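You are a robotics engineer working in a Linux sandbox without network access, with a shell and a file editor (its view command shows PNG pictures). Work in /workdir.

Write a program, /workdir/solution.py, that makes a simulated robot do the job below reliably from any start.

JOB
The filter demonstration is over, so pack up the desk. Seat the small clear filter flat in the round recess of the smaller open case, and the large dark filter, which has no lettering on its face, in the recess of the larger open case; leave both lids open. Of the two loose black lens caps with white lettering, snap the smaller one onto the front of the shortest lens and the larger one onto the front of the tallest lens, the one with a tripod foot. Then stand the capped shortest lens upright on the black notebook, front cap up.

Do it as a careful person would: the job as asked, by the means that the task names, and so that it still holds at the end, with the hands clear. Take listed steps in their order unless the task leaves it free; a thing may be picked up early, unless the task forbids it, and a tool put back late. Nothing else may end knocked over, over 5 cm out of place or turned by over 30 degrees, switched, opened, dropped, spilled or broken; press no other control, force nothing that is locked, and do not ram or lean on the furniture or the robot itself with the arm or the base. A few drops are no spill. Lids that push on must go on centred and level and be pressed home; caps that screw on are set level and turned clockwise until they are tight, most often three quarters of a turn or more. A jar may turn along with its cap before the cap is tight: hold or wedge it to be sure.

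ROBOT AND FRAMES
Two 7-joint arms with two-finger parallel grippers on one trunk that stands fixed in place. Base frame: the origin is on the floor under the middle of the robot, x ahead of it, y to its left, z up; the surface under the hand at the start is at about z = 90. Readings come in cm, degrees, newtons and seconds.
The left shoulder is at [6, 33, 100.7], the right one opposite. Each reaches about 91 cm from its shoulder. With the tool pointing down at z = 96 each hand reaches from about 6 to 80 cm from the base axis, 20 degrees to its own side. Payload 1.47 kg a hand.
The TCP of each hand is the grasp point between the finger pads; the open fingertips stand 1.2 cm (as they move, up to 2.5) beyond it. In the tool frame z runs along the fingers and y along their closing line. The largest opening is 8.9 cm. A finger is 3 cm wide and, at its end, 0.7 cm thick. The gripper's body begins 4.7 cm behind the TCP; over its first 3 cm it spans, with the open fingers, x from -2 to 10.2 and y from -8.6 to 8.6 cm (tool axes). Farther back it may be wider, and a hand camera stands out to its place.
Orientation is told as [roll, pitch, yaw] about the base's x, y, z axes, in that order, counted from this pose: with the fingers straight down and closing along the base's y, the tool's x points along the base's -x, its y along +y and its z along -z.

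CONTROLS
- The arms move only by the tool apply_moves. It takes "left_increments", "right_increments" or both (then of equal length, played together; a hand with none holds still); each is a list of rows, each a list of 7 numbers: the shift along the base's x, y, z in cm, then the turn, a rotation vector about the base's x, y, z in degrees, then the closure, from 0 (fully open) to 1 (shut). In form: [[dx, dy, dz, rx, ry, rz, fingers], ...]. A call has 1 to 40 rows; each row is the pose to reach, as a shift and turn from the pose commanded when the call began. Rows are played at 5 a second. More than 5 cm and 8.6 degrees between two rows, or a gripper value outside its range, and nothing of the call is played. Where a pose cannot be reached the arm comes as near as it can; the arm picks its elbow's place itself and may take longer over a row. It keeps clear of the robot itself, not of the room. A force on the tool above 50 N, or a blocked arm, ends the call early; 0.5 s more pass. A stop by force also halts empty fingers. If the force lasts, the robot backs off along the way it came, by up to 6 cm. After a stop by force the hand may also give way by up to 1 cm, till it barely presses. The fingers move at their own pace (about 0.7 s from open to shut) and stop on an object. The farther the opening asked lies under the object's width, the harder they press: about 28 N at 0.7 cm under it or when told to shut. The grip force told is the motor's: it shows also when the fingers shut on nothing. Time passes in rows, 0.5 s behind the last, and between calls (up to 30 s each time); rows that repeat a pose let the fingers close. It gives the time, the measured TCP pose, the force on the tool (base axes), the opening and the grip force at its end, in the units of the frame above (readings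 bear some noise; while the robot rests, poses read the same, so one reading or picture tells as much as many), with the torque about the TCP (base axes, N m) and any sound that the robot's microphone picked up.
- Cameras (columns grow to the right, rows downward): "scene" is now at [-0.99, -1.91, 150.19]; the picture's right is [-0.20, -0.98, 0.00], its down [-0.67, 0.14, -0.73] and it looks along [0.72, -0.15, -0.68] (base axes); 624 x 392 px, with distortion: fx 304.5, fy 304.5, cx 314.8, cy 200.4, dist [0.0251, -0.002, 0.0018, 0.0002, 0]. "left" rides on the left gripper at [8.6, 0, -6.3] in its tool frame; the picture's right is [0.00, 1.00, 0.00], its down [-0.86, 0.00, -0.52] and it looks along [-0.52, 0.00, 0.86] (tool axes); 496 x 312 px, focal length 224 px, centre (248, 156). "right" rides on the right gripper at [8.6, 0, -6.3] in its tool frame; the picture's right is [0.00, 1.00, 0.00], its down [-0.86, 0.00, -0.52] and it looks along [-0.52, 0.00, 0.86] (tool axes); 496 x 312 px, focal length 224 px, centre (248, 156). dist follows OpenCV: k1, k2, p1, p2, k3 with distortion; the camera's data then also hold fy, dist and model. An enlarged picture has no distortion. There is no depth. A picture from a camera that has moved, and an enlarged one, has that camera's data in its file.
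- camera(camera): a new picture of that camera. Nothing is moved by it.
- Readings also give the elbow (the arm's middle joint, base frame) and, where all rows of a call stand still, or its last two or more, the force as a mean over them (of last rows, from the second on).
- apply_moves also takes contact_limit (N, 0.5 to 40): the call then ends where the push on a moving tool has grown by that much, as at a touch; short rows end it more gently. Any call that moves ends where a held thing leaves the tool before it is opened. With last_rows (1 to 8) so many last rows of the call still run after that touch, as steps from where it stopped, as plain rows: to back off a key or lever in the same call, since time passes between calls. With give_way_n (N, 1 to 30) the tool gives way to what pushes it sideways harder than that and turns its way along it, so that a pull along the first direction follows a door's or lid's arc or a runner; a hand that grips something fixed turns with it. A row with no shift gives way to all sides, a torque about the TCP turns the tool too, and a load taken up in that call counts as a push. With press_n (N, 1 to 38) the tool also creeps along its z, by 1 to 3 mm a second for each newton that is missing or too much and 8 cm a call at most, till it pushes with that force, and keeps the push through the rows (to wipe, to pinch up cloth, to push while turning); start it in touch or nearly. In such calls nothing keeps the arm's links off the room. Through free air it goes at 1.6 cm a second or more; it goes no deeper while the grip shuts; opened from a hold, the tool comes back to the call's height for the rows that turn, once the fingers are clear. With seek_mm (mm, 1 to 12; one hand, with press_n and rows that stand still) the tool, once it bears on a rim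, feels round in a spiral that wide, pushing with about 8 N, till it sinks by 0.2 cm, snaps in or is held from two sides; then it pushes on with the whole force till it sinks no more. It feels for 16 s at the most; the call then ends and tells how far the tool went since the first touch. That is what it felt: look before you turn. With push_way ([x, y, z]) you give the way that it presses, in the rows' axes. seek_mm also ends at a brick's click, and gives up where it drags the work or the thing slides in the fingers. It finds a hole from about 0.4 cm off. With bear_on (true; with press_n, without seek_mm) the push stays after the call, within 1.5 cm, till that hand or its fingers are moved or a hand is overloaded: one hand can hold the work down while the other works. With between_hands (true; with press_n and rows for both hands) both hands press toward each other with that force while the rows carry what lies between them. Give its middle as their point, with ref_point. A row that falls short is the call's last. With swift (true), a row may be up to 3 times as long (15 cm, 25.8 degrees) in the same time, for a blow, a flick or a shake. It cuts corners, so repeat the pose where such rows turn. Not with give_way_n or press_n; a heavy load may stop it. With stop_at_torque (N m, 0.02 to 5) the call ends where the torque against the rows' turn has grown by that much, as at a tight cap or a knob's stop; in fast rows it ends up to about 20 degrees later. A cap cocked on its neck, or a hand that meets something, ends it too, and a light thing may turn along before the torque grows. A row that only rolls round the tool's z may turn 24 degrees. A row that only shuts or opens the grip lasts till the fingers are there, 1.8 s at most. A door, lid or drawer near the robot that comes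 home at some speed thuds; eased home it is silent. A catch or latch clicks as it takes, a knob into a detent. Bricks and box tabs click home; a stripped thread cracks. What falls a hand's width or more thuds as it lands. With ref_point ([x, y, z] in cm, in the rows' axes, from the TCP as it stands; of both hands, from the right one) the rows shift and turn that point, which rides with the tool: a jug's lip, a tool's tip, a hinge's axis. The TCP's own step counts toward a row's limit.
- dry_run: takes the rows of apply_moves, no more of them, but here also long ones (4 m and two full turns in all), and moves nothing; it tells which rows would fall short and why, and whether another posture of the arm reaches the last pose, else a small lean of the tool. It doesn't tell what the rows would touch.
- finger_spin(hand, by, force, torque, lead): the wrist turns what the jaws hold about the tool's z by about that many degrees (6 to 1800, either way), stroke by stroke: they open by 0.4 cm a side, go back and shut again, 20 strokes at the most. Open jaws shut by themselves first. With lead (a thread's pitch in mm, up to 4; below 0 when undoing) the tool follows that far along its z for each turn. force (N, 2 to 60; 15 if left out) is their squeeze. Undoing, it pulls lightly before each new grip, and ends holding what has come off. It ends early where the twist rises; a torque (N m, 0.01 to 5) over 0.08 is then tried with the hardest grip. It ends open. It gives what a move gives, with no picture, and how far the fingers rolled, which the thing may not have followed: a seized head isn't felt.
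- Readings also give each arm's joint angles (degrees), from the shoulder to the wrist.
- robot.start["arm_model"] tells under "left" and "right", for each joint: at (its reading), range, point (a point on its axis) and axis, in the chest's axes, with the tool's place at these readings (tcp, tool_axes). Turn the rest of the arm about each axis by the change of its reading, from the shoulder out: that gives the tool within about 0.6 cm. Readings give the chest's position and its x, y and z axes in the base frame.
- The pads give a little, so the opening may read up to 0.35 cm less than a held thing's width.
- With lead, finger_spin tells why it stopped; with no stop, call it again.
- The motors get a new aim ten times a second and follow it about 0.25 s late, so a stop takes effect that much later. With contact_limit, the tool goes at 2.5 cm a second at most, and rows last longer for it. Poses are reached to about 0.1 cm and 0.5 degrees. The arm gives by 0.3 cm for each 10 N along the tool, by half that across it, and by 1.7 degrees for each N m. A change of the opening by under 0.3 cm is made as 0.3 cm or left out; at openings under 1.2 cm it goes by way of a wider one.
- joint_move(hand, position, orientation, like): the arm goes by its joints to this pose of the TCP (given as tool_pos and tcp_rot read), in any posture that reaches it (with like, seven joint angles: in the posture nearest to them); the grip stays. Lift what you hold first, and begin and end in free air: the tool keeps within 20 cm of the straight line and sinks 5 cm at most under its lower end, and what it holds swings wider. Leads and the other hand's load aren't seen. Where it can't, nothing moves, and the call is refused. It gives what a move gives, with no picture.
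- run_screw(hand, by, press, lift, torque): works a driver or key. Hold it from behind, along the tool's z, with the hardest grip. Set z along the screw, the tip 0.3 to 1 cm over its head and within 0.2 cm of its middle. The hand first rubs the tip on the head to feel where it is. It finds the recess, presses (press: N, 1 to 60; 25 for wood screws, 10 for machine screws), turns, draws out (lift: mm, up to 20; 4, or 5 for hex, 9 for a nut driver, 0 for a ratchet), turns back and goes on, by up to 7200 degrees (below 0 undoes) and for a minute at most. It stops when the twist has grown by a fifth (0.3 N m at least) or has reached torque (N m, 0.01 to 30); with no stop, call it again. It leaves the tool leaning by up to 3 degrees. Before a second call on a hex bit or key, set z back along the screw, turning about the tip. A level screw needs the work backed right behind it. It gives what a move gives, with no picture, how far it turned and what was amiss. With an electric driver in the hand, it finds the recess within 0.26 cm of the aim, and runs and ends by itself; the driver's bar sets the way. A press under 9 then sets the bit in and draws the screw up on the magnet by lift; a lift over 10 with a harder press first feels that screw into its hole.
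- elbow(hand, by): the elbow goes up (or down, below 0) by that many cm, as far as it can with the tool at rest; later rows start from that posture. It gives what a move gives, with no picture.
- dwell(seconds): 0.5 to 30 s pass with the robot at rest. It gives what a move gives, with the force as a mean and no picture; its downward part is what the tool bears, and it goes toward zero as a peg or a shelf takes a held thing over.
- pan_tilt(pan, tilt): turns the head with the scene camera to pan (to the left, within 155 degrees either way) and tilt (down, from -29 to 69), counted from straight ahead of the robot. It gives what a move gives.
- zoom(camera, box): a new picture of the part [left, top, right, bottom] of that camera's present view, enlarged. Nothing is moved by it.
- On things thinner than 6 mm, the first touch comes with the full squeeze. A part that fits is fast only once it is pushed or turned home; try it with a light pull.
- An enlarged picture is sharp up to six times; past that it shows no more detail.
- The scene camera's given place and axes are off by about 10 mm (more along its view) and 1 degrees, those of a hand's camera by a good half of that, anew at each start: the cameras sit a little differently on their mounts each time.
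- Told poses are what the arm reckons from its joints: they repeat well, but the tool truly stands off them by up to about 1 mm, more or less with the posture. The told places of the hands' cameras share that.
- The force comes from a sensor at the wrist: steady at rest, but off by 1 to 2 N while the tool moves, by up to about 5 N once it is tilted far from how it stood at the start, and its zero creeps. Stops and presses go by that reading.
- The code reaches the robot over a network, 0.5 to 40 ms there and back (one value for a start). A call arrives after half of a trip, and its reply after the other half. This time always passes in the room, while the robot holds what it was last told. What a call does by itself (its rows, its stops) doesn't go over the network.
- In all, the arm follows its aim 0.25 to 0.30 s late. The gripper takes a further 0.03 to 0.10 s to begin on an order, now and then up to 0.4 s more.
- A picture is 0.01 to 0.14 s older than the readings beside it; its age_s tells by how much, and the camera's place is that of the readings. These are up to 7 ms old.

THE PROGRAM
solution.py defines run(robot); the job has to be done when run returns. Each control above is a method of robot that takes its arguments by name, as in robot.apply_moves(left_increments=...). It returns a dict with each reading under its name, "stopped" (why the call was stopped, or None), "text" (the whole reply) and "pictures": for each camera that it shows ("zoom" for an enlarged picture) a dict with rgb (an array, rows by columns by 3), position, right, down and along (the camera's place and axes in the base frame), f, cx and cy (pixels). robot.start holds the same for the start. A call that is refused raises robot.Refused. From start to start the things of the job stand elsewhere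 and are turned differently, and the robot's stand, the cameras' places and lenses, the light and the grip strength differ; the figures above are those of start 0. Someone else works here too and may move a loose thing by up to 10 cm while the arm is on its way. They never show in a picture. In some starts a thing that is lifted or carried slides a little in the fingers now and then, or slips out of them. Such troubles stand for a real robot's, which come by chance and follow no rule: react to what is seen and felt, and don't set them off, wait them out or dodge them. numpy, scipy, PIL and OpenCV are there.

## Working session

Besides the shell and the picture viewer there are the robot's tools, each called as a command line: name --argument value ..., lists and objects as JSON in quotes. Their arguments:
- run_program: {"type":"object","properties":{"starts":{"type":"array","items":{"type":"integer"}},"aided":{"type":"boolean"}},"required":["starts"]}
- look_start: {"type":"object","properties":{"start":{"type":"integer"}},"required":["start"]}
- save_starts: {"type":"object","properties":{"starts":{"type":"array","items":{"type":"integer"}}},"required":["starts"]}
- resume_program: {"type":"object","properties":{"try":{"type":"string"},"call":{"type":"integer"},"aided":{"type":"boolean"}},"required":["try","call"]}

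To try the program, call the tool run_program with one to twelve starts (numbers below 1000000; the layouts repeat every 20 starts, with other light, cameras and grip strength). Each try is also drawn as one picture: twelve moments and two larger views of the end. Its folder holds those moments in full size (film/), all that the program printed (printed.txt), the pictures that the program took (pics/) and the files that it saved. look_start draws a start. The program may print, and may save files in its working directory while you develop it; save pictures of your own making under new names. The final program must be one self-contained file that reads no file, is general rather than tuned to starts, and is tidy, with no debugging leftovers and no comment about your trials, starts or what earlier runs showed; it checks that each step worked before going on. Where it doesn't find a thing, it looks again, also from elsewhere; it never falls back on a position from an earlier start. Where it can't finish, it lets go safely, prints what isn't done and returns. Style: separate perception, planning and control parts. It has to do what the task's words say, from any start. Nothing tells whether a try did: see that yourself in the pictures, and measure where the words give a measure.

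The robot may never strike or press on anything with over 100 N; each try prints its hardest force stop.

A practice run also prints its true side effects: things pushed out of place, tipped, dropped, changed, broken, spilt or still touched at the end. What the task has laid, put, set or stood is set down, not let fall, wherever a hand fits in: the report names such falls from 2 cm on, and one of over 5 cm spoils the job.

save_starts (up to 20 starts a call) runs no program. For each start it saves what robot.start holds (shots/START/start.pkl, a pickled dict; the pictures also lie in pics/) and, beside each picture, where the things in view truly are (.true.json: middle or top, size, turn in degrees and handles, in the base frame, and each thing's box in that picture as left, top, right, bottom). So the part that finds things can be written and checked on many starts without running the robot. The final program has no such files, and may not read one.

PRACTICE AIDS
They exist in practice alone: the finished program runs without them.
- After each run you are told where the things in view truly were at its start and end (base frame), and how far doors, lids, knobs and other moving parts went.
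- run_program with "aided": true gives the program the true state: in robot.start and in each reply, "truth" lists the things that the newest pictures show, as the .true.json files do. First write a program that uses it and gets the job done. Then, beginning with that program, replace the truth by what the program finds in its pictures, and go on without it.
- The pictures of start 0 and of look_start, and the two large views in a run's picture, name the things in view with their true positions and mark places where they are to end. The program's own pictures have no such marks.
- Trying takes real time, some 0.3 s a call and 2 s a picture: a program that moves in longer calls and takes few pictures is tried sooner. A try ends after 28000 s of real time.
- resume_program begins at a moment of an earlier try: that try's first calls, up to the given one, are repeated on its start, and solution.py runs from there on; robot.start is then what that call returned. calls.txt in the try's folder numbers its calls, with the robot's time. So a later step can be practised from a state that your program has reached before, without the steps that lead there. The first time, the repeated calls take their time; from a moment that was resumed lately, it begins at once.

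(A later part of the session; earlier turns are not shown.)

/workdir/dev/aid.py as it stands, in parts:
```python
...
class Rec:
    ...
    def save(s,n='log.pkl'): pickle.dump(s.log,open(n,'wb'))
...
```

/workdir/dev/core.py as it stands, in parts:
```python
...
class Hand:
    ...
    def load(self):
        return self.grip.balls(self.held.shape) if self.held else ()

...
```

```bash
cd /workdir; cat src/b2_things.py
```

```text
# ======================================================================================
# Perception: the things of the job, and finding them in a picture
# ======================================================================================

@dataclass(eq=False)
class Thing:
    """A thing and its place: the middle of its underside (of a case: of the recess's floor).

    The yaw points to a case's lid, along the notebook or to a lens's tripod foot, for which all pictures vote.
    The doubt is how far the place may be off, slid how far the robot has pushed the thing, and the host what
    it has been put on.  A thing that fell from the fingers may lie on anything, till it is seen to lie flat
    on the desk again.
    """
    name: str
    kind: str
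    shape: Shape
    half: tuple = (0.0, 0.0)
    at: np.ndarray = None
    up: np.ndarray = field(default_factory=UP.copy)
    yaw: float = 0.0
    foot_votes: np.ndarray = field(default_factory=lambda: np.zeros(len(FOOT_YAWS)))
    doubt: float = np.inf
    slid: np.ndarray = field(default_factory=lambda: np.zeros(3))
    held: bool = False
    lost: bool = False
    fell_from: np.ndarray = None
    face_down: bool = False
    host: "Thing" = None

    @property
    def found(self):
        return self.at is not None and not self.lost

    @property
    def fallen(self):
        return self.fell_from is not None

    @property
    def rest_height(self):
        return RECESS_FLOOR if self.kind == "case" else 0.0

    @property
    def width(self):
        return 2 * self.shape.radius

    @property
    def top(self):
        return self.at + self.shape.height * self.up

    def turn_over(self):
        self.face_down = not self.face_down
        self.shape = Shape([(self.shape.height - z, radius) for z, radius in self.shape.corners[::-1]])

    def offset(self, x, y, z=0.0):
        return self.at + about(UP, self.yaw) @ [x, y, z]

    def box(self, x, y, z):
        return np.array([self.offset(*corner) for corner in product(x, y, z)])

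    def hulls(self, grown=0.0):
        """What it hides in a picture, as sets of points."""
        a, b = np.add(self.half, grown)
        if self.kind in ("case", "book"):
            return [self.box((-a, a), (-b, b), (0, self.shape.height))]
        hulls = self.shape.hulls(self.at, self.up, grown)
        if self.shape is TALL_LENS:
            hulls += [self.box((0, 7.8), (-1.1, 1.1), (6.2, 7.9)), self.box((7.1, 7.9), (-1.7, 1.7), (6.2, 14.1))]
        return hulls


RECESS_FLOOR, CASE_WALL = 0.32, 0.38
CAP_SKIRT, CAP_HEIGHT = 0.28, 0.45
RIM, LETTERING = 0.4, 0.06
FOOT_YAWS, FOOT_KNOWN = np.arange(0, 360, 3.0), 0.6
SHORT_LENS = Shape([(0, 3.17), (1.4, 3.2), (2.7, 3.5), (4.3, 3.62), (4.3, 3.68), (5.5, 3.67), (5.5, 3.48), (6.0, 3.48),
                    (6.0, 3.2), (6.3, 3.2)])
MIDDLE_LENS = Shape([(0, 3.2), (1.4, 3.3), (4, 4.1), (12.5, 4.2)])
TALL_LENS = Shape([(0, 3.12), (1.4, 3.3), (3.5, 3.5), (4, 3.78), (6, 3.8), (6.5, 4.16), (15, 4.22), (18, 4.3),
                   (21, 4.33), (21, 4.21), (22.2, 4.21)])


def filter_shape(radius, height):
    return Shape([(0, radius - 0.09), (0.2, radius - 0.09), (0.2, radius), (height, radius)])


def cap_shape(radius):
    return Shape([(0, radius - 0.21), (CAP_SKIRT, radius - 0.21), (CAP_SKIRT, radius), (0.63, radius),
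                  (0.73, radius - 0.08)])


def recess_shape(radius):
    return Shape([(0, radius), (0.25, radius)], hollow=True)


def desk_things():
    """The things, in the order in which they are best told from one another."""
    return [Thing("notebook", "book", Shape([(0, 13), (1.3, 13)]), half=(10.5, 7.75)),
            Thing("tall lens", "lens", TALL_LENS),
            Thing("spare lens", "lens", MIDDLE_LENS),
            Thing("large case", "case", recess_shape(4.04), half=(4.85, 4.5)),
            Thing("small case", "case", recess_shape(3.09), half=(3.9, 3.55)),
            Thing("short lens", "lens", SHORT_LENS),
            Thing("large cap", "cap", cap_shape(3.96)),
            Thing("dark filter", "dark filter", filter_shape(3.935, 0.72)),
            Thing("small cap", "cap", cap_shape(3.01)),
            Thing("clear filter", "clear filter", filter_shape(2.99, 0.67))]


def ramp(values, zero, one):
    return np.clip((values - zero) / (one - zero), 0, 1)


def mean_seen(values, least=0.5):
    """The mean over the last axis of what is not NaN; NaN where too little is left."""
    seen = np.isfinite(values).sum(-1)
    return np.where(seen >= max(1, least * values.shape[-1]), np.nansum(values, -1) / np.maximum(seen, 1), np.nan)


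@dataclass(frozen=True)
class Match:
    """A thing as a picture seems to show it, and whether all of it is in the picture."""
    quality: float
    guess: Thing
    whole: bool


class Search:
    """Scores places on the desk for each kind of thing, by how dark, white or wooden a picture is around them."""

    def __init__(self, view, desk_height):
        self.view, self.desk_height = view, desk_height
        red, green, blue = np.moveaxis(cv2.GaussianBlur(view.rgb, (0, 0), 0.6), -1, 0)
        wood = (red - blue > 0.17 * (red + blue)) & (green > 0.7 * red) & (red > 50) & (view.covered == 0)
        self.desk = np.zeros(red.shape, np.uint8)
        self.maps = {name: np.full(red.shape, np.nan, np.float32) for name in ("light", "dark", "white", "wood")}
        if wood.mean() < 0.03:
            return
        wood &= red > 0.5 * np.median(red[wood])
        _, patches, sizes, _ = cv2.connectedComponentsWithStats(cv2.erode(np.uint8(wood), np.ones((3, 3))))
        large = np.flatnonzero(sizes[1:, -1] > 0.1 * sizes[1:, -1].max(initial=0)) + 1
        if len(large):
            cv2.fillConvexPoly(self.desk, cv2.convexHull(cv2.findNonZero(np.uint8(np.isin(patches, large)))), 1)
        nearby = [cv2.resize(cv2.GaussianBlur(cv2.resize(np.float32(part), (62, 39), interpolation=cv2.INTER_AREA),
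                                              (0, 0), 3), view.size) for part in (red * wood, wood)]
        level = red * (nearby[1] + 0.01) / (nearby[0] + 0.01 * np.median(red[wood]))
        bluish = (blue + 4) / (red + 8) / np.median(blue[wood] / red[wood])
        grey = ramp(bluish, 1.3, 1.65)
        dark = np.maximum(ramp(level, 0.45, 0.3), grey * ramp(level, 0.65, 0.5))
        white = grey * ramp(level, 0.5, 0.65)
        wall = ramp(bluish, 2.8, 3.4) * (self.desk == 0)
        hidden = np.where(view.covered > 0, np.nan, 0)
        maps = dict(light=np.log(red + green + 20), dark=dark * (1 - wall), white=white, wood=1 - dark - white)
        self.maps = {name: np.float32(values + hidden) for name, values in maps.items()}
        self.maps["light"][self.desk == 0] = self.maps["wood"][self.desk == 0] = np.nan

    def leave_out(self, thing, grown=0.2):
        """What a known thing takes up in the picture no longer counts for or against any other."""
        taken = self.view.hull_mask(thing.hulls(grown)) > 0
        for values in self.maps.values():
            values[taken] = np.nan

    def read(self, name, points):
        if not len(points):
            return np.zeros(points.shape[:-1])
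        return self.view.sample(self.maps[name], self.view.project(points))

    def places(self, step, near=None, within=None):
        """A grid of the places on the desk that are in the picture."""
        middle, within = (np.array([45.0, 0.0]), 90.0) if within is None else (near, within)
        ticks = np.arange(-within, within + step / 2, step)
        x, y = np.meshgrid(middle[0] + ticks, middle[1] + ticks)
        grid = np.stack([x, y, np.full_like(x, self.desk_height)], -1)
        inside = (self.view.sample(self.desk, self.view.project(grid), 0) > 0) & (self.view.depth(grid) > 3)
        return grid[inside & (np.hypot(x - middle[0], y - middle[1]) <= within)]

    def ring(self, name, places, radius, z, count=24):
        return self.read(name, places[:, None] + radius * heading_ring(count) + z * UP)

    def step_across(self, lighter, darker):
        return mean_seen(np.clip((np.minimum.reduce(lighter) - np.minimum.reduce(darker)) / 0.6, -0.5, 1), 0.45)

    def score_disc(self, thing, places):
        r = thing.shape.radius
        outside = np.maximum(*(self.ring("light", places, r + 0.55, z) for z in (0.0, 0.8)))
        edge = self.step_across([outside], [self.ring("light", places, r - 0.45, 0.4)])
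        face = np.hstack([self.ring("wood", places, share * r, 0.4, 12) for share in (0.45, 0.75)])
        return edge * (1 - mean_seen(face))

    def score_hoop(self, thing, places):
        r = thing.shape.radius
        edge = self.step_across([self.ring("light", places, r + gap, 0.35) for gap in (-1.2, 0.8)],
                                [self.ring("light", places, r + gap, 0.35) for gap in (-0.35, -0.1, 0.1)])
        return edge if thing.fallen else edge * np.sqrt(mean_seen(self.ring("wood", places, r + 1.0, 0.2), 0.3))

    def score_case(self, thing, places):
        r = thing.shape.radius
        edge = self.step_across([self.ring("light", places, r - 0.55, 0.4)],
                                [self.ring("light", places, r + gap, 0.5) for gap in (0.05, 0.3)])
        corners = np.sort(np.nan_to_num(self.ring("dark", places, 1.25 * r, 0.4), nan=0.5))[:, -6:].mean(1)
        return edge * (1 - mean_seen(self.ring("wood", places, 0.6 * r, 0.4))) * corners

    def score_lens(self, thing, places):
        """The inside of the expected silhouette should be dark, and wood should lie all round it."""
        view, shape = self.view, thing.shape
        away = places - view.at
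        away[:, 2] = 0
        away /= np.linalg.norm(away, axis=1, keepdims=True) + 1e-9
        sideways = np.cross(UP, away)

        def read(name, grown):
            heights = np.linspace(0.12, 0.88, 6) * shape.height
            spots = [(side, z) for z in heights for side in (-90, 90)]
            spots += [(a, shape.height - 0.5) for a in range(-75, 76, 25)] + [(a, 0.5) for a in range(120, 241, 30)]
            angle, z = np.radians([a for a, _ in spots])[:, None], np.array([z for _, z in spots])
            points = places[:, None] + z[:, None] * UP + (np.interp(z, *shape.corners.T)[:, None] + grown) * (
                np.cos(angle) * away[:, None] + np.sin(angle) * sideways[:, None])
            values = self.read(name, points)
            if grown > 0:
                for height, radius in shape.corners[[len(shape.corners) // 2, -1]]:
                    level = view.at + (points - view.at) * ((self.desk_height + height - view.at[2])
                                                            / (points[..., 2:] - view.at[2]))
                    values[np.linalg.norm((level - places[:, None])[..., :2], axis=-1) < radius + 0.3] = np.nan
            return values

        inside = mean_seen(np.hstack([read("dark", -0.8), read("dark", -2.2)]), 0.7)
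        return ramp(inside, 0.4, 1) * ramp(mean_seen(read("wood", 0.9), 0.3), 0.3, 1)

    def score_book(self, thing, places, yaw, shown=0.6):
        def read(name, grown, z):
            (a, b), ticks = np.add(thing.half, grown), np.linspace(-0.85, 0.85, 6)
            spots = [spot for t in ticks for side in (-1, 1) for spot in ((a * t, b * side, z), (a * side, b * t, z))]
            return mean_seen(self.read(name, places[:, None] + np.array(spots) @ about(UP, yaw).T), shown)

        return (1 - read("wood", -0.7, 0.7)) * (1 - read("wood", -4.0, 1.3)) * read("wood", 1.2, 0.7)

    def candidates(self, thing, near=None, within=None):
        """The best few places for a thing, as (score, place, yaw), best first."""
        places = self.places(dict(book=1.5, lens=0.8).get(thing.kind, 0.4), near, within)
        if thing.kind == "clear filter":
            rings = [self.ring("light", places, radius, 0.35, 12) for radius in (1.7, 2.85, 4.0)]
            places = places[self.step_across(rings[::2], rings[1:2]) > 0.1]
        else:
            places = places[mean_seen(self.ring("wood", places, 1.8, 0.4, 6), 0.3) < 0.45]
        yaws = np.arange(0, 180, 7.5) if thing.kind == "book" else [0.0]
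        scores = np.array([self.score(thing, places, yaw) for yaw in yaws]).reshape(len(yaws), -1)
        found = []
        while len(found) < 4 and scores.max(initial=0) > 0.2:
            turn, place = np.unravel_index(scores.argmax(), scores.shape)
            found.append(self.sharpen(thing, places[place], yaws[turn]))
            scores[:, np.linalg.norm(places - places[place], axis=1) < thing.shape.radius] = 0
        return sorted(found, key=lambda candidate: -candidate[0])

    def score(self, thing, places, yaw):
        if thing.kind == "book":
            return np.nan_to_num(self.score_book(thing, places, yaw))
        method = {"lens": self.score_lens, "case": self.score_case, "clear filter": self.score_hoop}
        return np.nan_to_num(method.get(thing.kind, self.score_disc)(thing, places))

    def sharpen(self, thing, place, yaw):
        """The middle of the plateau of scores around a candidate."""
        ticks = np.linspace(-1, 1, 9) * dict(book=1.6, lens=1.0).get(thing.kind, 0.5)
        places = place + np.array([(x, y, 0) for x in ticks for y in ticks])
        yaws = yaw + (np.linspace(-6, 6, 7) if thing.kind == "book" else np.zeros(1))
        scores = np.array([self.score(thing, places, turn) for turn in yaws])
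        weights = np.maximum(scores - 0.95 * scores.max(), 0) + 1e-12
        weights /= weights.sum()
        return float(scores.max()), weights.sum(0) @ places + thing.rest_height * UP, float(weights.sum(1) @ yaws)

    def match(self, thing, within, least=None):
        """The best match for a thing near its place or, wholly in the picture, anywhere; or None."""
        least = least or (0.6 if thing.shape is TALL_LENS else 0.7)
        for score, at, yaw in self.candidates(thing, thing.at, within):
            guess = replace(thing, at=at, up=UP, yaw=yaw if thing.kind == "book" else thing.yaw)
            whole = self.view.shows(np.vstack(guess.hulls()))
            if score >= least and (whole or within) and (support := self.outline_support(guess, least)):
                return Match(score * support, guess, whole)
        return None

    def outline_support(self, guess, least):
        """How well a round thing's outline fits, or 0 if that or its lettering is wrong; moves the guess onto it."""
        view = self.view
        if guess.kind == "book":
            return 0.8
        found = fit(guess.shape, [view], guess.at, height=0.5, reaches=(0.9, 0.5, 0.3))
        if guess.shape is TALL_LENS and found.support < 0.6:
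            wider = fit(guess.shape, [view], guess.at, height=0.5, reaches=(2.0, 0.9, 0.5, 0.3))
            found = wider if wider.support > 0.6 else found
        if found.seen < 0.45 or found.support < least - (0.25 if guess.kind == "lens" else 0.1):
            return 0.0
        if guess.kind == "dark filter" or guess.kind == "cap" and not (guess.fallen or guess.face_down):
            if (lettering(view, replace(guess, at=found.at)) > LETTERING) != (guess.kind == "cap"):
                return 0.0
        lift = guess.shape.height * UP
        guess.at = view.on_plane(view.project(found.at + lift), guess.top[2]) - lift
        return found.support

    def lid_direction(self, case):
        """The dark tray has four corners, and the lid beside it bears a white label."""
        (a, b), yaws = case.half, np.arange(0, 360, 2.0)
        turns = np.array([about(UP, yaw) for yaw in yaws])

        def read(name, spots):
            points = case.at + np.einsum("tij,pj->tpi", turns, spots)
            return np.nan_to_num(self.read(name, points), nan=0.4).mean(1)

        corners = [(x * (a - back), y * (b - side), 0.1) for x in (-1, 1) for y in (-1, 1)
                   for back, side in ((0.7, 0.7), (0.7, 1.3), (1.3, 0.7))]
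        label = [(x * a, y * b, 0.3) for x in (1.3, 1.8, 2.3, 2.8) for y in (-0.7, -0.3, 0.1)]
        clear = [(x * a, y * b, 0.3) for x in (1.3, 2.0, 2.8) for y in (-1.15, 0.55)]
        scores = read("dark", corners) + read("white", label) - 0.5 * read("white", clear)
        return float(yaws[gaussian_filter1d(scores, 1.5, mode="wrap").argmax()])

    def foot_votes(self, lens):
        """For each direction, whether a lens's tripod foot shows there (1), is hidden (0) or is not there (-1)."""
        barrel = self.view.hull_mask(lens.shape.hulls(lens.at, UP, 0.4)) > 0
        dark = np.where(barrel, np.nan, self.maps["dark"]).astype(np.float32)
        foot = [(7.5, y, z) for y in (-1.1, 0, 1.1) for z in (7, 9, 11, 13)]
        foot += [(x, y, 7.1) for x in (5, 5.8, 6.6) for y in (-0.5, 0.5)]
        points = lens.at + np.einsum("tij,pj->tpi", np.array([about(UP, yaw) for yaw in FOOT_YAWS]), foot)
        values = self.view.sample(dark, self.view.project(points))
        return gaussian_filter1d(np.nan_to_num(2 * values - 1).mean(1), 1.0, mode="wrap")


def light_strokes(view, disc, extent=0.75):
    """A grid in the plane of a disc's face, in radii, and what stands out as thin and light at its points."""
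    x, y = np.meshgrid(*[np.arange(-extent, extent + 0.01, 0.01875)] * 2)
    grid = np.dstack([x, y, 0 * x])
    pixels = view.project(disc.top + disc.shape.radius * grid @ leaning(disc.up).T)
    light = cv2.GaussianBlur(np.log(view.sample(view.rgb, pixels, 999.0).sum(-1) + 30), (0, 0), 1.0)
    return grid, cv2.morphologyEx(light, cv2.MORPH_TOPHAT, cv2.getStructuringElement(cv2.MORPH_ELLIPSE, (17, 17)))


def lettering(view, disc):
    """How much a light line of text stands out across the middle of a dark disc."""
    (grid, strokes), best = light_strokes(view, disc), 0.0
    for angle in range(0, 180, 10):
        along, across = grid @ heading(angle), np.abs(grid @ heading(angle + 90))
        band = [strokes[(across < 0.15) & (abs(along - part) < 0.09)].mean() for part in (-0.3, -0.15, 0.15, 0.3)]
        beside = strokes[(abs(across - 0.45) < 0.075) & (abs(along) < 0.45)].mean()
        best = max(best, float(min(band) - beside))
    return best


def centred_on_text(view, cap):
    """How much a cap's face shows text and nothing around it, and its place with the text in the middle."""
    for _ in range(4):
        grid, strokes = light_strokes(view, cap)
        spread = np.linalg.norm(grid, axis=-1)
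        text = np.maximum(strokes[spread < 0.6] - strokes[spread < 0.6].max() / 3, 0) + 1e-9
        cap = replace(cap, at=cap.at + cap.shape.radius * text @ grid[spread < 0.6] / text.sum())
    return lettering(view, cap) - 2 * strokes[(spread > 0.6) & (spread < 0.75)].mean(), cap.at


def lettered_place(views, cap, within):
    """Where all pictures show a cap's lettering, near a guess and as high as that; or None.

    It has to be plainer than what the glass of an open lens mirrors."""
    reach = within / cap.shape.radius
    grids, maps = zip(*(light_strokes(view, cap, reach + 0.75) for view in views))
    strokes = np.min([cv2.GaussianBlur(values, (0, 0), 13) for values in maps], axis=0)
    peaks = (strokes == maximum_filter(strokes, 21)) & (np.linalg.norm(grids[0], axis=-1) < reach)
    best, place = 1.8 * LETTERING, None
    for peak in grids[0][peaks][np.argsort(-strokes[peaks])[:12]]:
        guess = replace(cap, at=cap.at + cap.shape.radius * peak)
        merits, places = zip(*(centred_on_text(view, guess) for view in views))
        note("lettered", np.round(merits, 2), np.round(places, 1).tolist(), level=1)
        if min(merits) > best and norm(np.ptp(places, axis=0)) < 1.0:
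            best, place = min(merits), np.mean(places, axis=0)
    return place


def darkened_place(views, disc, within, others):
    """Where a disc near a guess is dark all over and accounts for most darkness that no other thing does; or None."""
    radius = disc.shape.radius
    x, y = np.meshgrid(*[np.arange(-within - radius, within + radius, 0.06)] * 2)
    grid, spread, evidence = (disc.at + disc.top) / 2 + np.dstack([x, y, 0 * x]), np.hypot(x, y), []
    for view in views:
        explained = np.zeros_like(view.covered)
        for other in others:
            if other.kind != "clear filter":
                hole = other.shape.mask(view, other.at) if other.kind == "case" else 0
                explained |= view.hull_mask(other.hulls()) > hole
        red = cv2.GaussianBlur(view.rgb[..., 0], (0, 0), 0.6)
        dark = (2 * ramp(red / np.percentile(red, 80), 0.38, 0.24) - 1) * (view.covered == 0)
        evidence.append(view.sample(np.float32(np.where(explained, np.minimum(dark, 0), dark)), view.project(grid), 0))
    opaque = np.float32((spread < radius) & (spread > (radius - RIM) * (disc.kind == "clear filter")))
    scores = cv2.filter2D(np.mean(evidence, axis=0), -1, opaque / opaque.sum()) * (spread < within)
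    note("darkened", float(scores.max()), grid[scores == scores.max()][0].round(2), level=1)
    if scores.max() < 0.12:
        return None
    return flat(grid[scores > scores.max() - 0.02].mean(0)) + disc.at[2] * UP


class Desk:
    """What is known of the things on the desk."""
    FARTHEST_MOVE = 15.0
    PARTLY_SEEN = 3.5

    def __init__(self):
        self.height, self.felt, self.things, self.search, self.seen = 90.0, False, desk_things(), None, []

    def __getitem__(self, name):
        return next(thing for thing in self.things if thing.name == name)

    def present(self, *without):
        return [t for t in self.things if t.at is not None and not t.held and all(t.name != o.name for o in without)]

    def standing(self, *without):
        return [t for t in self.present(*without) if not t.host]

    def set_height(self, height):
        note("desk height", height)
        for thing in self.present():
            thing.at = thing.at + (height - self.height) * UP
        self.height, self.felt = height, True

    def lose(self, thing, place):
        """Notes that a thing has fallen from a place, or may have."""
        thing.fell_from, thing.at, thing.up = place, flat(place) + self.height * UP, UP
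        thing.held, thing.host, thing.lost, thing.doubt = False, None, True, 2.0

    def filled(self, thing):
        return any(other.host is thing for other in self.things)

    def take_in(self, view, doubt):
        """Confirms known things in a wide picture, then looks in what is left for the unknown and the moved."""
        search, open_questions, self.seen = Search(view, self.height), [], []
        for thing in self.things:
            if thing.fallen and thing.shape.low and (match := self.match_fallen(thing, view)):
                self.adopt(search, thing, match, doubt)
        for thing in self.things:
            if thing.held or thing in self.seen or (thing.host and thing.kind != "lens"):
                continue
            if thing.host or (thing.kind == "case" and self.filled(thing)):
                search.leave_out(thing)
            elif thing.at is not None and (match := search.match(thing, min(thing.doubt + doubt + 0.8, 5.0), 0.45)):
                self.adopt(search, thing, match, doubt)
            else:
                open_questions.append(thing)
        while matches := [(match, thing) for thing in open_questions if thing not in self.seen
                          if (match := search.match(thing, self.FARTHEST_MOVE if thing.found else None))]:
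            match, thing = max(matches, key=lambda pair: pair[0].quality)
            self.adopt(search, thing, match, doubt)
        for thing in open_questions:
            if thing.found and thing not in self.seen:
                search.leave_out(thing, min(thing.doubt + doubt, 1.0))
        if view.at[2] > self.height + 28:
            self.search = search

    def match_fallen(self, thing, view):
        """Looks for a cap or filter near where it fell, also on the cases and the notebook."""
        search = Search(view, self.height)
        for other in self.present(thing):
            if other.kind not in ("case", "book"):
                search.leave_out(other)
        match = search.match(thing, self.FARTHEST_MOVE if thing.lost else thing.doubt + 2.0, 0.5)
        lenses = [other for other in self.present() if other.kind == "lens" and other.found]
        return match if match and all(norm(flat(match.guess.at - lens.at)) > 5 for lens in lenses) else None

    def adopt(self, search, thing, match, doubt):
        """Takes over where a picture shows a thing, unless its place is known better."""
        guess, calibrated = match.guess, doubt < 1
        doubt = doubt if match.whole else max(doubt, self.PARTLY_SEEN)
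        moved = not thing.found or norm(flat(guess.at - thing.at)) > thing.doubt + doubt + 0.8
        if moved or doubt <= thing.doubt:
            thing.at, thing.up, thing.yaw, thing.doubt = guess.at, UP, guess.yaw, doubt
            if thing.kind == "case":
                thing.yaw = search.lid_direction(thing)
        if thing.shape is TALL_LENS:
            votes = search.foot_votes(thing) if calibrated else 0.5 * search.foot_votes(guess)
            thing.foot_votes = votes if moved else thing.foot_votes + votes
            thing.yaw = float(FOOT_YAWS[thing.foot_votes.argmax()])
            note("foot", thing.yaw, thing.foot_votes.max(), FOOT_YAWS[votes.argmax()], votes.max(), level=1)
        search.leave_out(replace(guess, yaw=thing.yaw))
        self.seen.append(thing)
        thing.lost = False
        note("seen", thing.name, round(match.quality, 2), guess.at.round(2), round(thing.yaw), "MOVED" * moved, level=1 - moved)

    def lies_flat(self, thing):
        return thing.at[2] - self.height - thing.rest_height < 0.17

    def recognise(self, thing, view, settle=True):
        """Whether a close picture shows a thing about where it should be; if so, it is put where it shows."""
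        freedom = (0.1, 0.05) if thing.kind == "lens" and settle and not thing.fallen else (0.5, 4.0)
        found = fit(thing.shape, [view], thing.at, thing.up, *freedom, (min(thing.doubt, 1.5) + 0.6, 0.6, 0.3, 0.15))
        note("recognise", thing.name, found.at.round(2), round(found.support, 2), round(found.seen, 2), level=1)
        if found.support < 0.5 or found.seen < 0.4:
            return False
        if settle:
            thing.at, thing.up, thing.doubt = found.at, found.up, min(thing.doubt, 0.5)
        return True

    def fix_mount(self, thing, views, mount):
        """Fits a camera's mount to its pictures of one thing, but for its place along the tool."""
        error_before = mount.error.copy()
        found = fit(thing.shape, views, thing.at, UP, 0.02, 5.0 if thing.kind == "case" else 0.05,
                    (1.4, 0.9, 0.5, 0.3, 0.12, 0.08), mount)
        note("mount", mount.error.round(3), thing, found)
        if found.support < 0.6:
            mount.error = error_before
            return False
        thing.at, thing.up, thing.doubt = found.at, found.up, 0.4
        return True

    def fix_mount_height(self, thing, views, mount):
        """Fits a camera's place along the tool to its pictures of a thing that lies flat."""
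        found = fit(thing.shape, views, thing.at, UP, 1.0, reaches=(0.9, 0.5, 0.3, 0.12, 0.08))
        note("mount height", thing, found)
        if found.support > 0.5:
            mount.error[:3] += (self.height + thing.rest_height - found.at[2]) * UP @ views[0].told_axes
        return found.support > 0.5

    def fix_pose(self, thing, views):
        """Fits place, height and tilt to close pictures from several sides, which also show a fallen cap's side."""
        if thing.kind == "cap" and thing.fallen:
            if (max(lettering(view, thing) for view in views) < LETTERING) != thing.face_down:
                thing.turn_over()
        found = max((fit(thing.shape, views, thing.at, thing.up, 0.5, 5.0, (first, first / 2, 0.12, 0.08))
                     for first in (0.6, 0.3)), key=lambda result: result.support)
        level = fit(thing.shape, views, flat(found.at) + (self.height + thing.rest_height) * UP)
        note("measured", thing, found, level)
        if tilt_of(found.up) < 7 if thing.kind == "lens" else self.lies_flat(replace(thing, at=found.at)):
            found = level
        if found.support < (0.4 if thing.fallen else 0.5):
            return False
        thing.at, thing.up, thing.doubt, thing.lost = found.at, found.up, 0.1, False
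        return True

    def fix_place(self, thing, view):
        """Sharpens a measured thing's place by one more picture, unless it is no longer there."""
        found = fit(thing.shape, [view], thing.at, thing.up, reaches=(0.4, 0.15, 0.08))
        note("confirmed", thing, found)
        if found.support < 0.5 or found.support * found.seen < 0.2 or norm(found.at - thing.at) > 0.4:
            return False
        thing.at = found.at
        return True

    def still_there(self, book, view):
        """Whether the part of the notebook that a picture shows is where it was."""
        score = Search(view, self.height).score_book(book, book.at[None], book.yaw, 0.2)[0]
        note("notebook there", score)
        return not score < 0.6

    def cluttered(self, points):
        """For each point, how far the last wide picture shows something unknown there, or no desk (0 to 1)."""
        pixels = self.search.view.project(points[None])
        dark = np.nan_to_num(self.search.view.sample(self.search.maps["dark"], pixels))
        return np.maximum(dark, self.search.view.sample(self.search.desk, pixels, 1) == 0)[0]
```

```bash
cd /workdir; python3 - <<'E'
import json,glob,numpy as np
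from PIL import Image, ImageDraw
fs=sorted(glob.glob('runs/065_start2008/pics/*_zoom.png'))[-32:-6]
ims=[]
for f in fs:
    j=json.load(open(f[:-4]+'.json'))
    print(f[-12:], {k:(np.round(v,1).tolist() if not isinstance(v,str) else v) for k,v in j.items() if k in('position','along','camera','time_s','f')})
sel=fs[2:14]
W=Image.new('RGB',(4*496,3*312))
for i,f in enumerate(sel):
    im=Image.open(f).convert('RGB').resize((496,312)); ImageDraw.Draw(im).text((4,4),f[-12:],fill='yellow'); W.paste(im,((i%4)*496,(i//4)*312))
W.save('view/a.png')
E
cat src/d_control.py
```

```text
722_zoom.png {'position': [37.5, -22.6, 106.0], 'along': [-0.4, 0.3, -0.9], 'f': 598.1}
726_zoom.png {'position': [32.0, -12.4, 106.0], 'along': [-0.0, -0.5, -0.9], 'f': 601.3}
729_zoom.png {'position': [35.3, -13.4, 104.0], 'along': [-0.3, -0.4, -0.9], 'f': 551.0}
739_zoom.png {'position': [46.7, -10.7, 108.0], 'along': [-0.3, -0.4, -0.9], 'f': 448.6}
793_zoom.png {'position': [46.4, 23.0, 133.4], 'along': [-0.1, 0.0, -1.0], 'f': 224.3}
795_zoom.png {'position': [49.2, 18.8, 127.5], 'along': [-0.2, 0.5, -0.9], 'f': 397.3}
798_zoom.png {'position': [51.4, 29.9, 127.6], 'along': [-0.3, -0.4, -0.9], 'f': 413.6}
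802_zoom.png {'position': [36.9, 23.9, 133.3], 'along': [-0.1, 0.0, -1.0], 'f': 224.3}
805_zoom.png {'position': [34.6, 18.6, 106.0], 'along': [-0.1, 0.5, -0.9], 'f': 479.3}
808_zoom.png {'position': [37.8, 29.6, 105.8], 'along': [-0.4, -0.4, -0.9], 'f': 485.8}
813_zoom.png {'position': [37.6, 20.2, 104.0], 'along': [-0.4, 0.4, -0.9], 'f': 437.4}
827_zoom.png {'position': [47.3, 25.2, 133.3], 'along': [-0.1, 0.0, -1.0], 'f': 224.3}
831_zoom.png {'position': [47.3, 25.2, 133.3], 'along': [-0.1, 0.0, -1.0], 'f': 224.3}
835_zoom.png {'position': [47.3, 25.2, 133.3], 'along': [-0.1, 0.0, -1.0], 'f': 224.3}
839_zoom.png {'position': [47.3, 25.2, 133.3], 'along': [-0.1, 0.0, -1.0], 'f': 224.3}
843_zoom.png {'position': [47.3, 25.2, 133.3], 'along': [-0.1, 0.0, -1.0], 'f': 224.3}
847_zoom.png {'position': [47.3, 25.2, 133.3], 'along': [-0.1, 0.0, -1.0], 'f': 224.3}
851_zoom.png {'position': [47.3, 25.2, 133.3], 'along': [-0.1, 0.0, -1.0], 'f': 224.3}
855_zoom.png {'position': [47.3, 25.2, 133.3], 'along': [-0.1, 0.0, -1.0], 'f': 224.3}
859_zoom.png {'position': [47.3, 25.2, 133.3], 'along': [-0.1, 0.0, -1.0], 'f': 224.3}
863_zoom.png {'position': [47.3, 25.2, 133.3], 'along': [-0.1, 0.0, -1.0], 'f': 224.3}
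867_zoom.png {'position': [47.3, 25.2, 133.3], 'along': [-0.1, 0.0, -1.0], 'f': 224.3}
871_zoom.png {'position': [47.3, 25.2, 133.3], 'along': [-0.1, 0.0, -1.0], 'f': 224.3}
876_zoom.png {'position': [47.3, 25.2, 133.3], 'along': [-0.1, 0.0, -1.0], 'f': 224.3}
880_zoom.png {'position': [47.3, 25.2, 133.3], 'along': [-0.1, 0.0, -1.0], 'f': 224.3}
884_zoom.png {'position': [47.3, 25.2, 133.3], 'along': [-0.1, 0.0, -1.0], 'f': 224.3}
# ======================================================================================
# Control
# ======================================================================================

class Trouble(Exception):
    """A step went wrong; the job looks again and repeats it."""


class Moved(Trouble):
    """A thing is no longer where it was measured."""


class Slipped(Trouble):
    """A thing has left the fingers."""


class Missed(Trouble):
    """The fingers did not close on the thing they were after."""


class Link:
    """The robot's calls, with the newest readings and the sounds heard since they were last asked for."""

    def __init__(self, robot):
        self.robot, self.reading, self.sounds = robot, dict(robot.start), []

    def call(self, name, **arguments):
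        try:
            reply = getattr(self.robot, name)(**arguments)
        except self.robot.Refused as refusal:
            raise Trouble(f"{name} was refused: {refusal}") from None
        self.reading.update(reply)
        if reply.get("heard"):
            self.sounds.append(str(reply["heard"]))
        return reply

    def heard(self):
        sounds, self.sounds = " ".join(self.sounds), []
        return sounds


class Arm:
    """Moves one arm.  Keeps the commanded pose (aim), since rows count from it."""
    ROWS_A_CALL = 20

    def __init__(self, link, side):
        self.link, self.side = link, side
        start = link.reading
        self.kinematics = Kinematics(start["arm_model"][side], start["chest position"], start["chest axes"])
        self.aim, self.opening, self.loaded = self.pose, FULL_GAP, False
        self.dither = np.random.default_rng(0)

    def read(self, name):
        return np.array(self.link.reading[f"{self.side}_{name}"], float)

    @property
    def joints(self):
        return self.read("joint angles")

    @property
    def gap(self):
        return float(self.read("finger_gap"))

    @property
    def gripping(self):
        return self.gap > self.opening + 0.2

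    @property
    def pose(self):
        axes = Rotation.from_euler("xyz", self.read("tcp_rot"), degrees=True).as_matrix() @ TOOL_DOWN
        return self.kinematics.pose_of(self.read("tool_pos"), axes, self.joints)

    def play(self, poses, **options):
        """Runs through poses; tells why it stopped, or None.

        Empty fingertips that lift off what they pressed on may be told to have lost it; then the move goes on."""
        closure = float(np.clip(1 - self.opening / FULL_GAP, 0, 1))
        for first in range(0, len(poses), self.ROWS_A_CALL):
            part, back = poses[first:first + self.ROWS_A_CALL], self.aim.axes.T
            rows = [[*map(float, p.at - self.aim.at),
                     *map(float, Rotation.from_matrix(p.axes @ back).as_rotvec(degrees=True)), closure] for p in part]
            reply = self.link.call("apply_moves", **{f"{self.side}_increments": rows}, **options)
            self.aim, pose = part[-1], self.pose
            if reply["stopped"] or norm(pose.at - self.aim.at) > 0.2:
                self.aim = pose if norm(pose.up - self.aim.up) > 0.015 or abs(pose.yaw - self.aim.yaw) > 1 \
                    else replace(self.aim, at=pose.at)
            if complaints := [key for key in reply if "leant on" in key]:
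                raise Trouble(complaints[0])
            if reply["stopped"] and "left the tool" in reply["stopped"] and not self.loaded:
                reached = int(np.argmin([norm(p.at - pose.at) for p in part]))
                note("lifted off", reached)
                return self.play(poses[first + reached:], **options)
            if reply["stopped"]:
                return reply["stopped"]
        return None

    def check_load(self, stopped):
        if stopped and "left the tool" in stopped:
            raise Slipped(f"the {self.side} hand lost what it held")

    def move(self, *waypoints, step=4.0, rest=0):
        """Goes through free air, and rests for so many rows at each waypoint."""
        poses = [pose for start, goal in zip((self.aim,) + waypoints, waypoints)
                 for pose in between(start, [goal], step) + [goal] * rest]
        stopped = self.play(poses)
        if not stopped and norm(self.pose.at - poses[-1].at) > 0.2:
            stopped = self.play(between(self.aim, poses[-1:], min(step, 1.0)))
        self.check_load(stopped)
        if stopped or norm(self.pose.at - poses[-1].at) > 0.5:
            raise Trouble(f"the {self.side} arm did not arrive: {stopped or 'out of reach'}")

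    def swing(self, pose, joints):
        """Goes by the joints to a pose in a given posture; tells whether it got there."""
        angles = Rotation.from_matrix(pose.axes @ TOOL_DOWN).as_euler("xyz", degrees=True)
        try:
            self.link.call("joint_move", hand=self.side, position=[*map(float, pose.at)],
                           orientation=[*map(float, angles)], like=[*map(float, joints)])
        except Trouble:
            return False
        self.aim = self.pose
        arrived = norm(self.aim.at - pose.at) < 0.5
        if arrived:
            self.aim = replace(pose, yaw=self.aim.yaw + wrapped(pose.yaw - self.aim.yaw))
        return arrived

    def set_fingers(self, opening):
        self.opening = min(opening, FULL_GAP)
        self.play([self.aim] * 2)
        self.loaded = self.gripping

    def weigh(self):
        """How hard the tool is drawn down at rest, but for the sensor's zero."""
        self.play([self.aim] * 4)
        return -float(self.read("force")[2])

    def touch(self, goal, force=2.0, step=0.1):
        """Creeps to a pose; tells whether it met something on the way."""
        stopped = self.play(between(self.aim, [goal], step), contact_limit=force)
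        self.check_load(stopped)
        return bool(stopped)

    def press(self, force, along=np.zeros(3)):
        """Pushes down for a moment, and perhaps moves sideways meanwhile; tells why it stopped, or None."""
        poses = between(self.aim, [self.aim.shifted(along)], 0.35)
        stopped = self.play(poses + poses[-1:] * 4, press_n=force, push_way=[0.0, 0.0, -1.0])
        self.aim = replace(self.aim, at=self.pose.at)
        return stopped

    def settle(self, goal, sideways=0.03, height=0.04):
        """Brings the measured TCP close to the goal.  The joints move in small steps, so the aim is varied."""
        for attempt in range(25):
            error, slack = goal.at - self.pose.at, 1 + attempt / 8
            if norm(error[:2]) <= sideways * slack and abs(error[2]) <= height * slack:
                note("settled", attempt, error.round(2), level=1)
                return
            up = unit(goal.up + flat(self.dither.uniform(-0.005, 0.005, 3)))
            self.play([Pose(goal.at + np.clip(error / 2, -0.05, 0.05), goal.yaw, up)])


class Camera:
    """Takes enlarged pictures; these have no distortion."""

    def __init__(self, link, name):
        first = link.robot.start["pictures"][name]
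        self.link, self.name, self.mount = link, name, Mount(first)
        self.whole = View(first, self.mount)

    def zoom(self, points=None):
        """A picture of the part of the view that holds these points, or of all of it."""
        low, high = np.zeros(2), np.array(self.whole.size, float)
        if points is not None:
            pixels = self.whole.project(points)
            middle, half = (pixels.max(0) + pixels.min(0)) / 2, np.ptp(pixels, axis=0) / 2 + 4
            half = np.minimum(np.clip((half / high).max(), 0.06, 0.5) * high, high / 2)
            middle = np.clip(middle, half, high - half)
            low, high = middle - half, middle + half
        box = [*map(int, np.round(np.r_[low, high]))]
        return View(self.link.call("zoom", camera=self.name, box=box)["pictures"]["zoom"], self.mount)


class HandCamera(Camera):
    def __init__(self, link, arm):
        super().__init__(link, arm.side)
        self.arm, pose = arm, arm.pose
        self.offset, self.turn = (self.whole.told_at - pose.at) @ pose.axes, pose.axes.T @ self.whole.told_axes

    def from_pose(self, pose):
        """The whole view's geometry with the tool at a pose."""
        self.whole.told_at, self.whole.told_axes = pose.at + pose.axes @ self.offset, pose.axes @ self.turn
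        return self.whole

    def zoom(self, points=None):
        pose = self.arm.pose
        self.from_pose(pose)
        view = super().zoom(points)
        view.cover(finger_hulls(pose, self.arm.gap))
        return view
```

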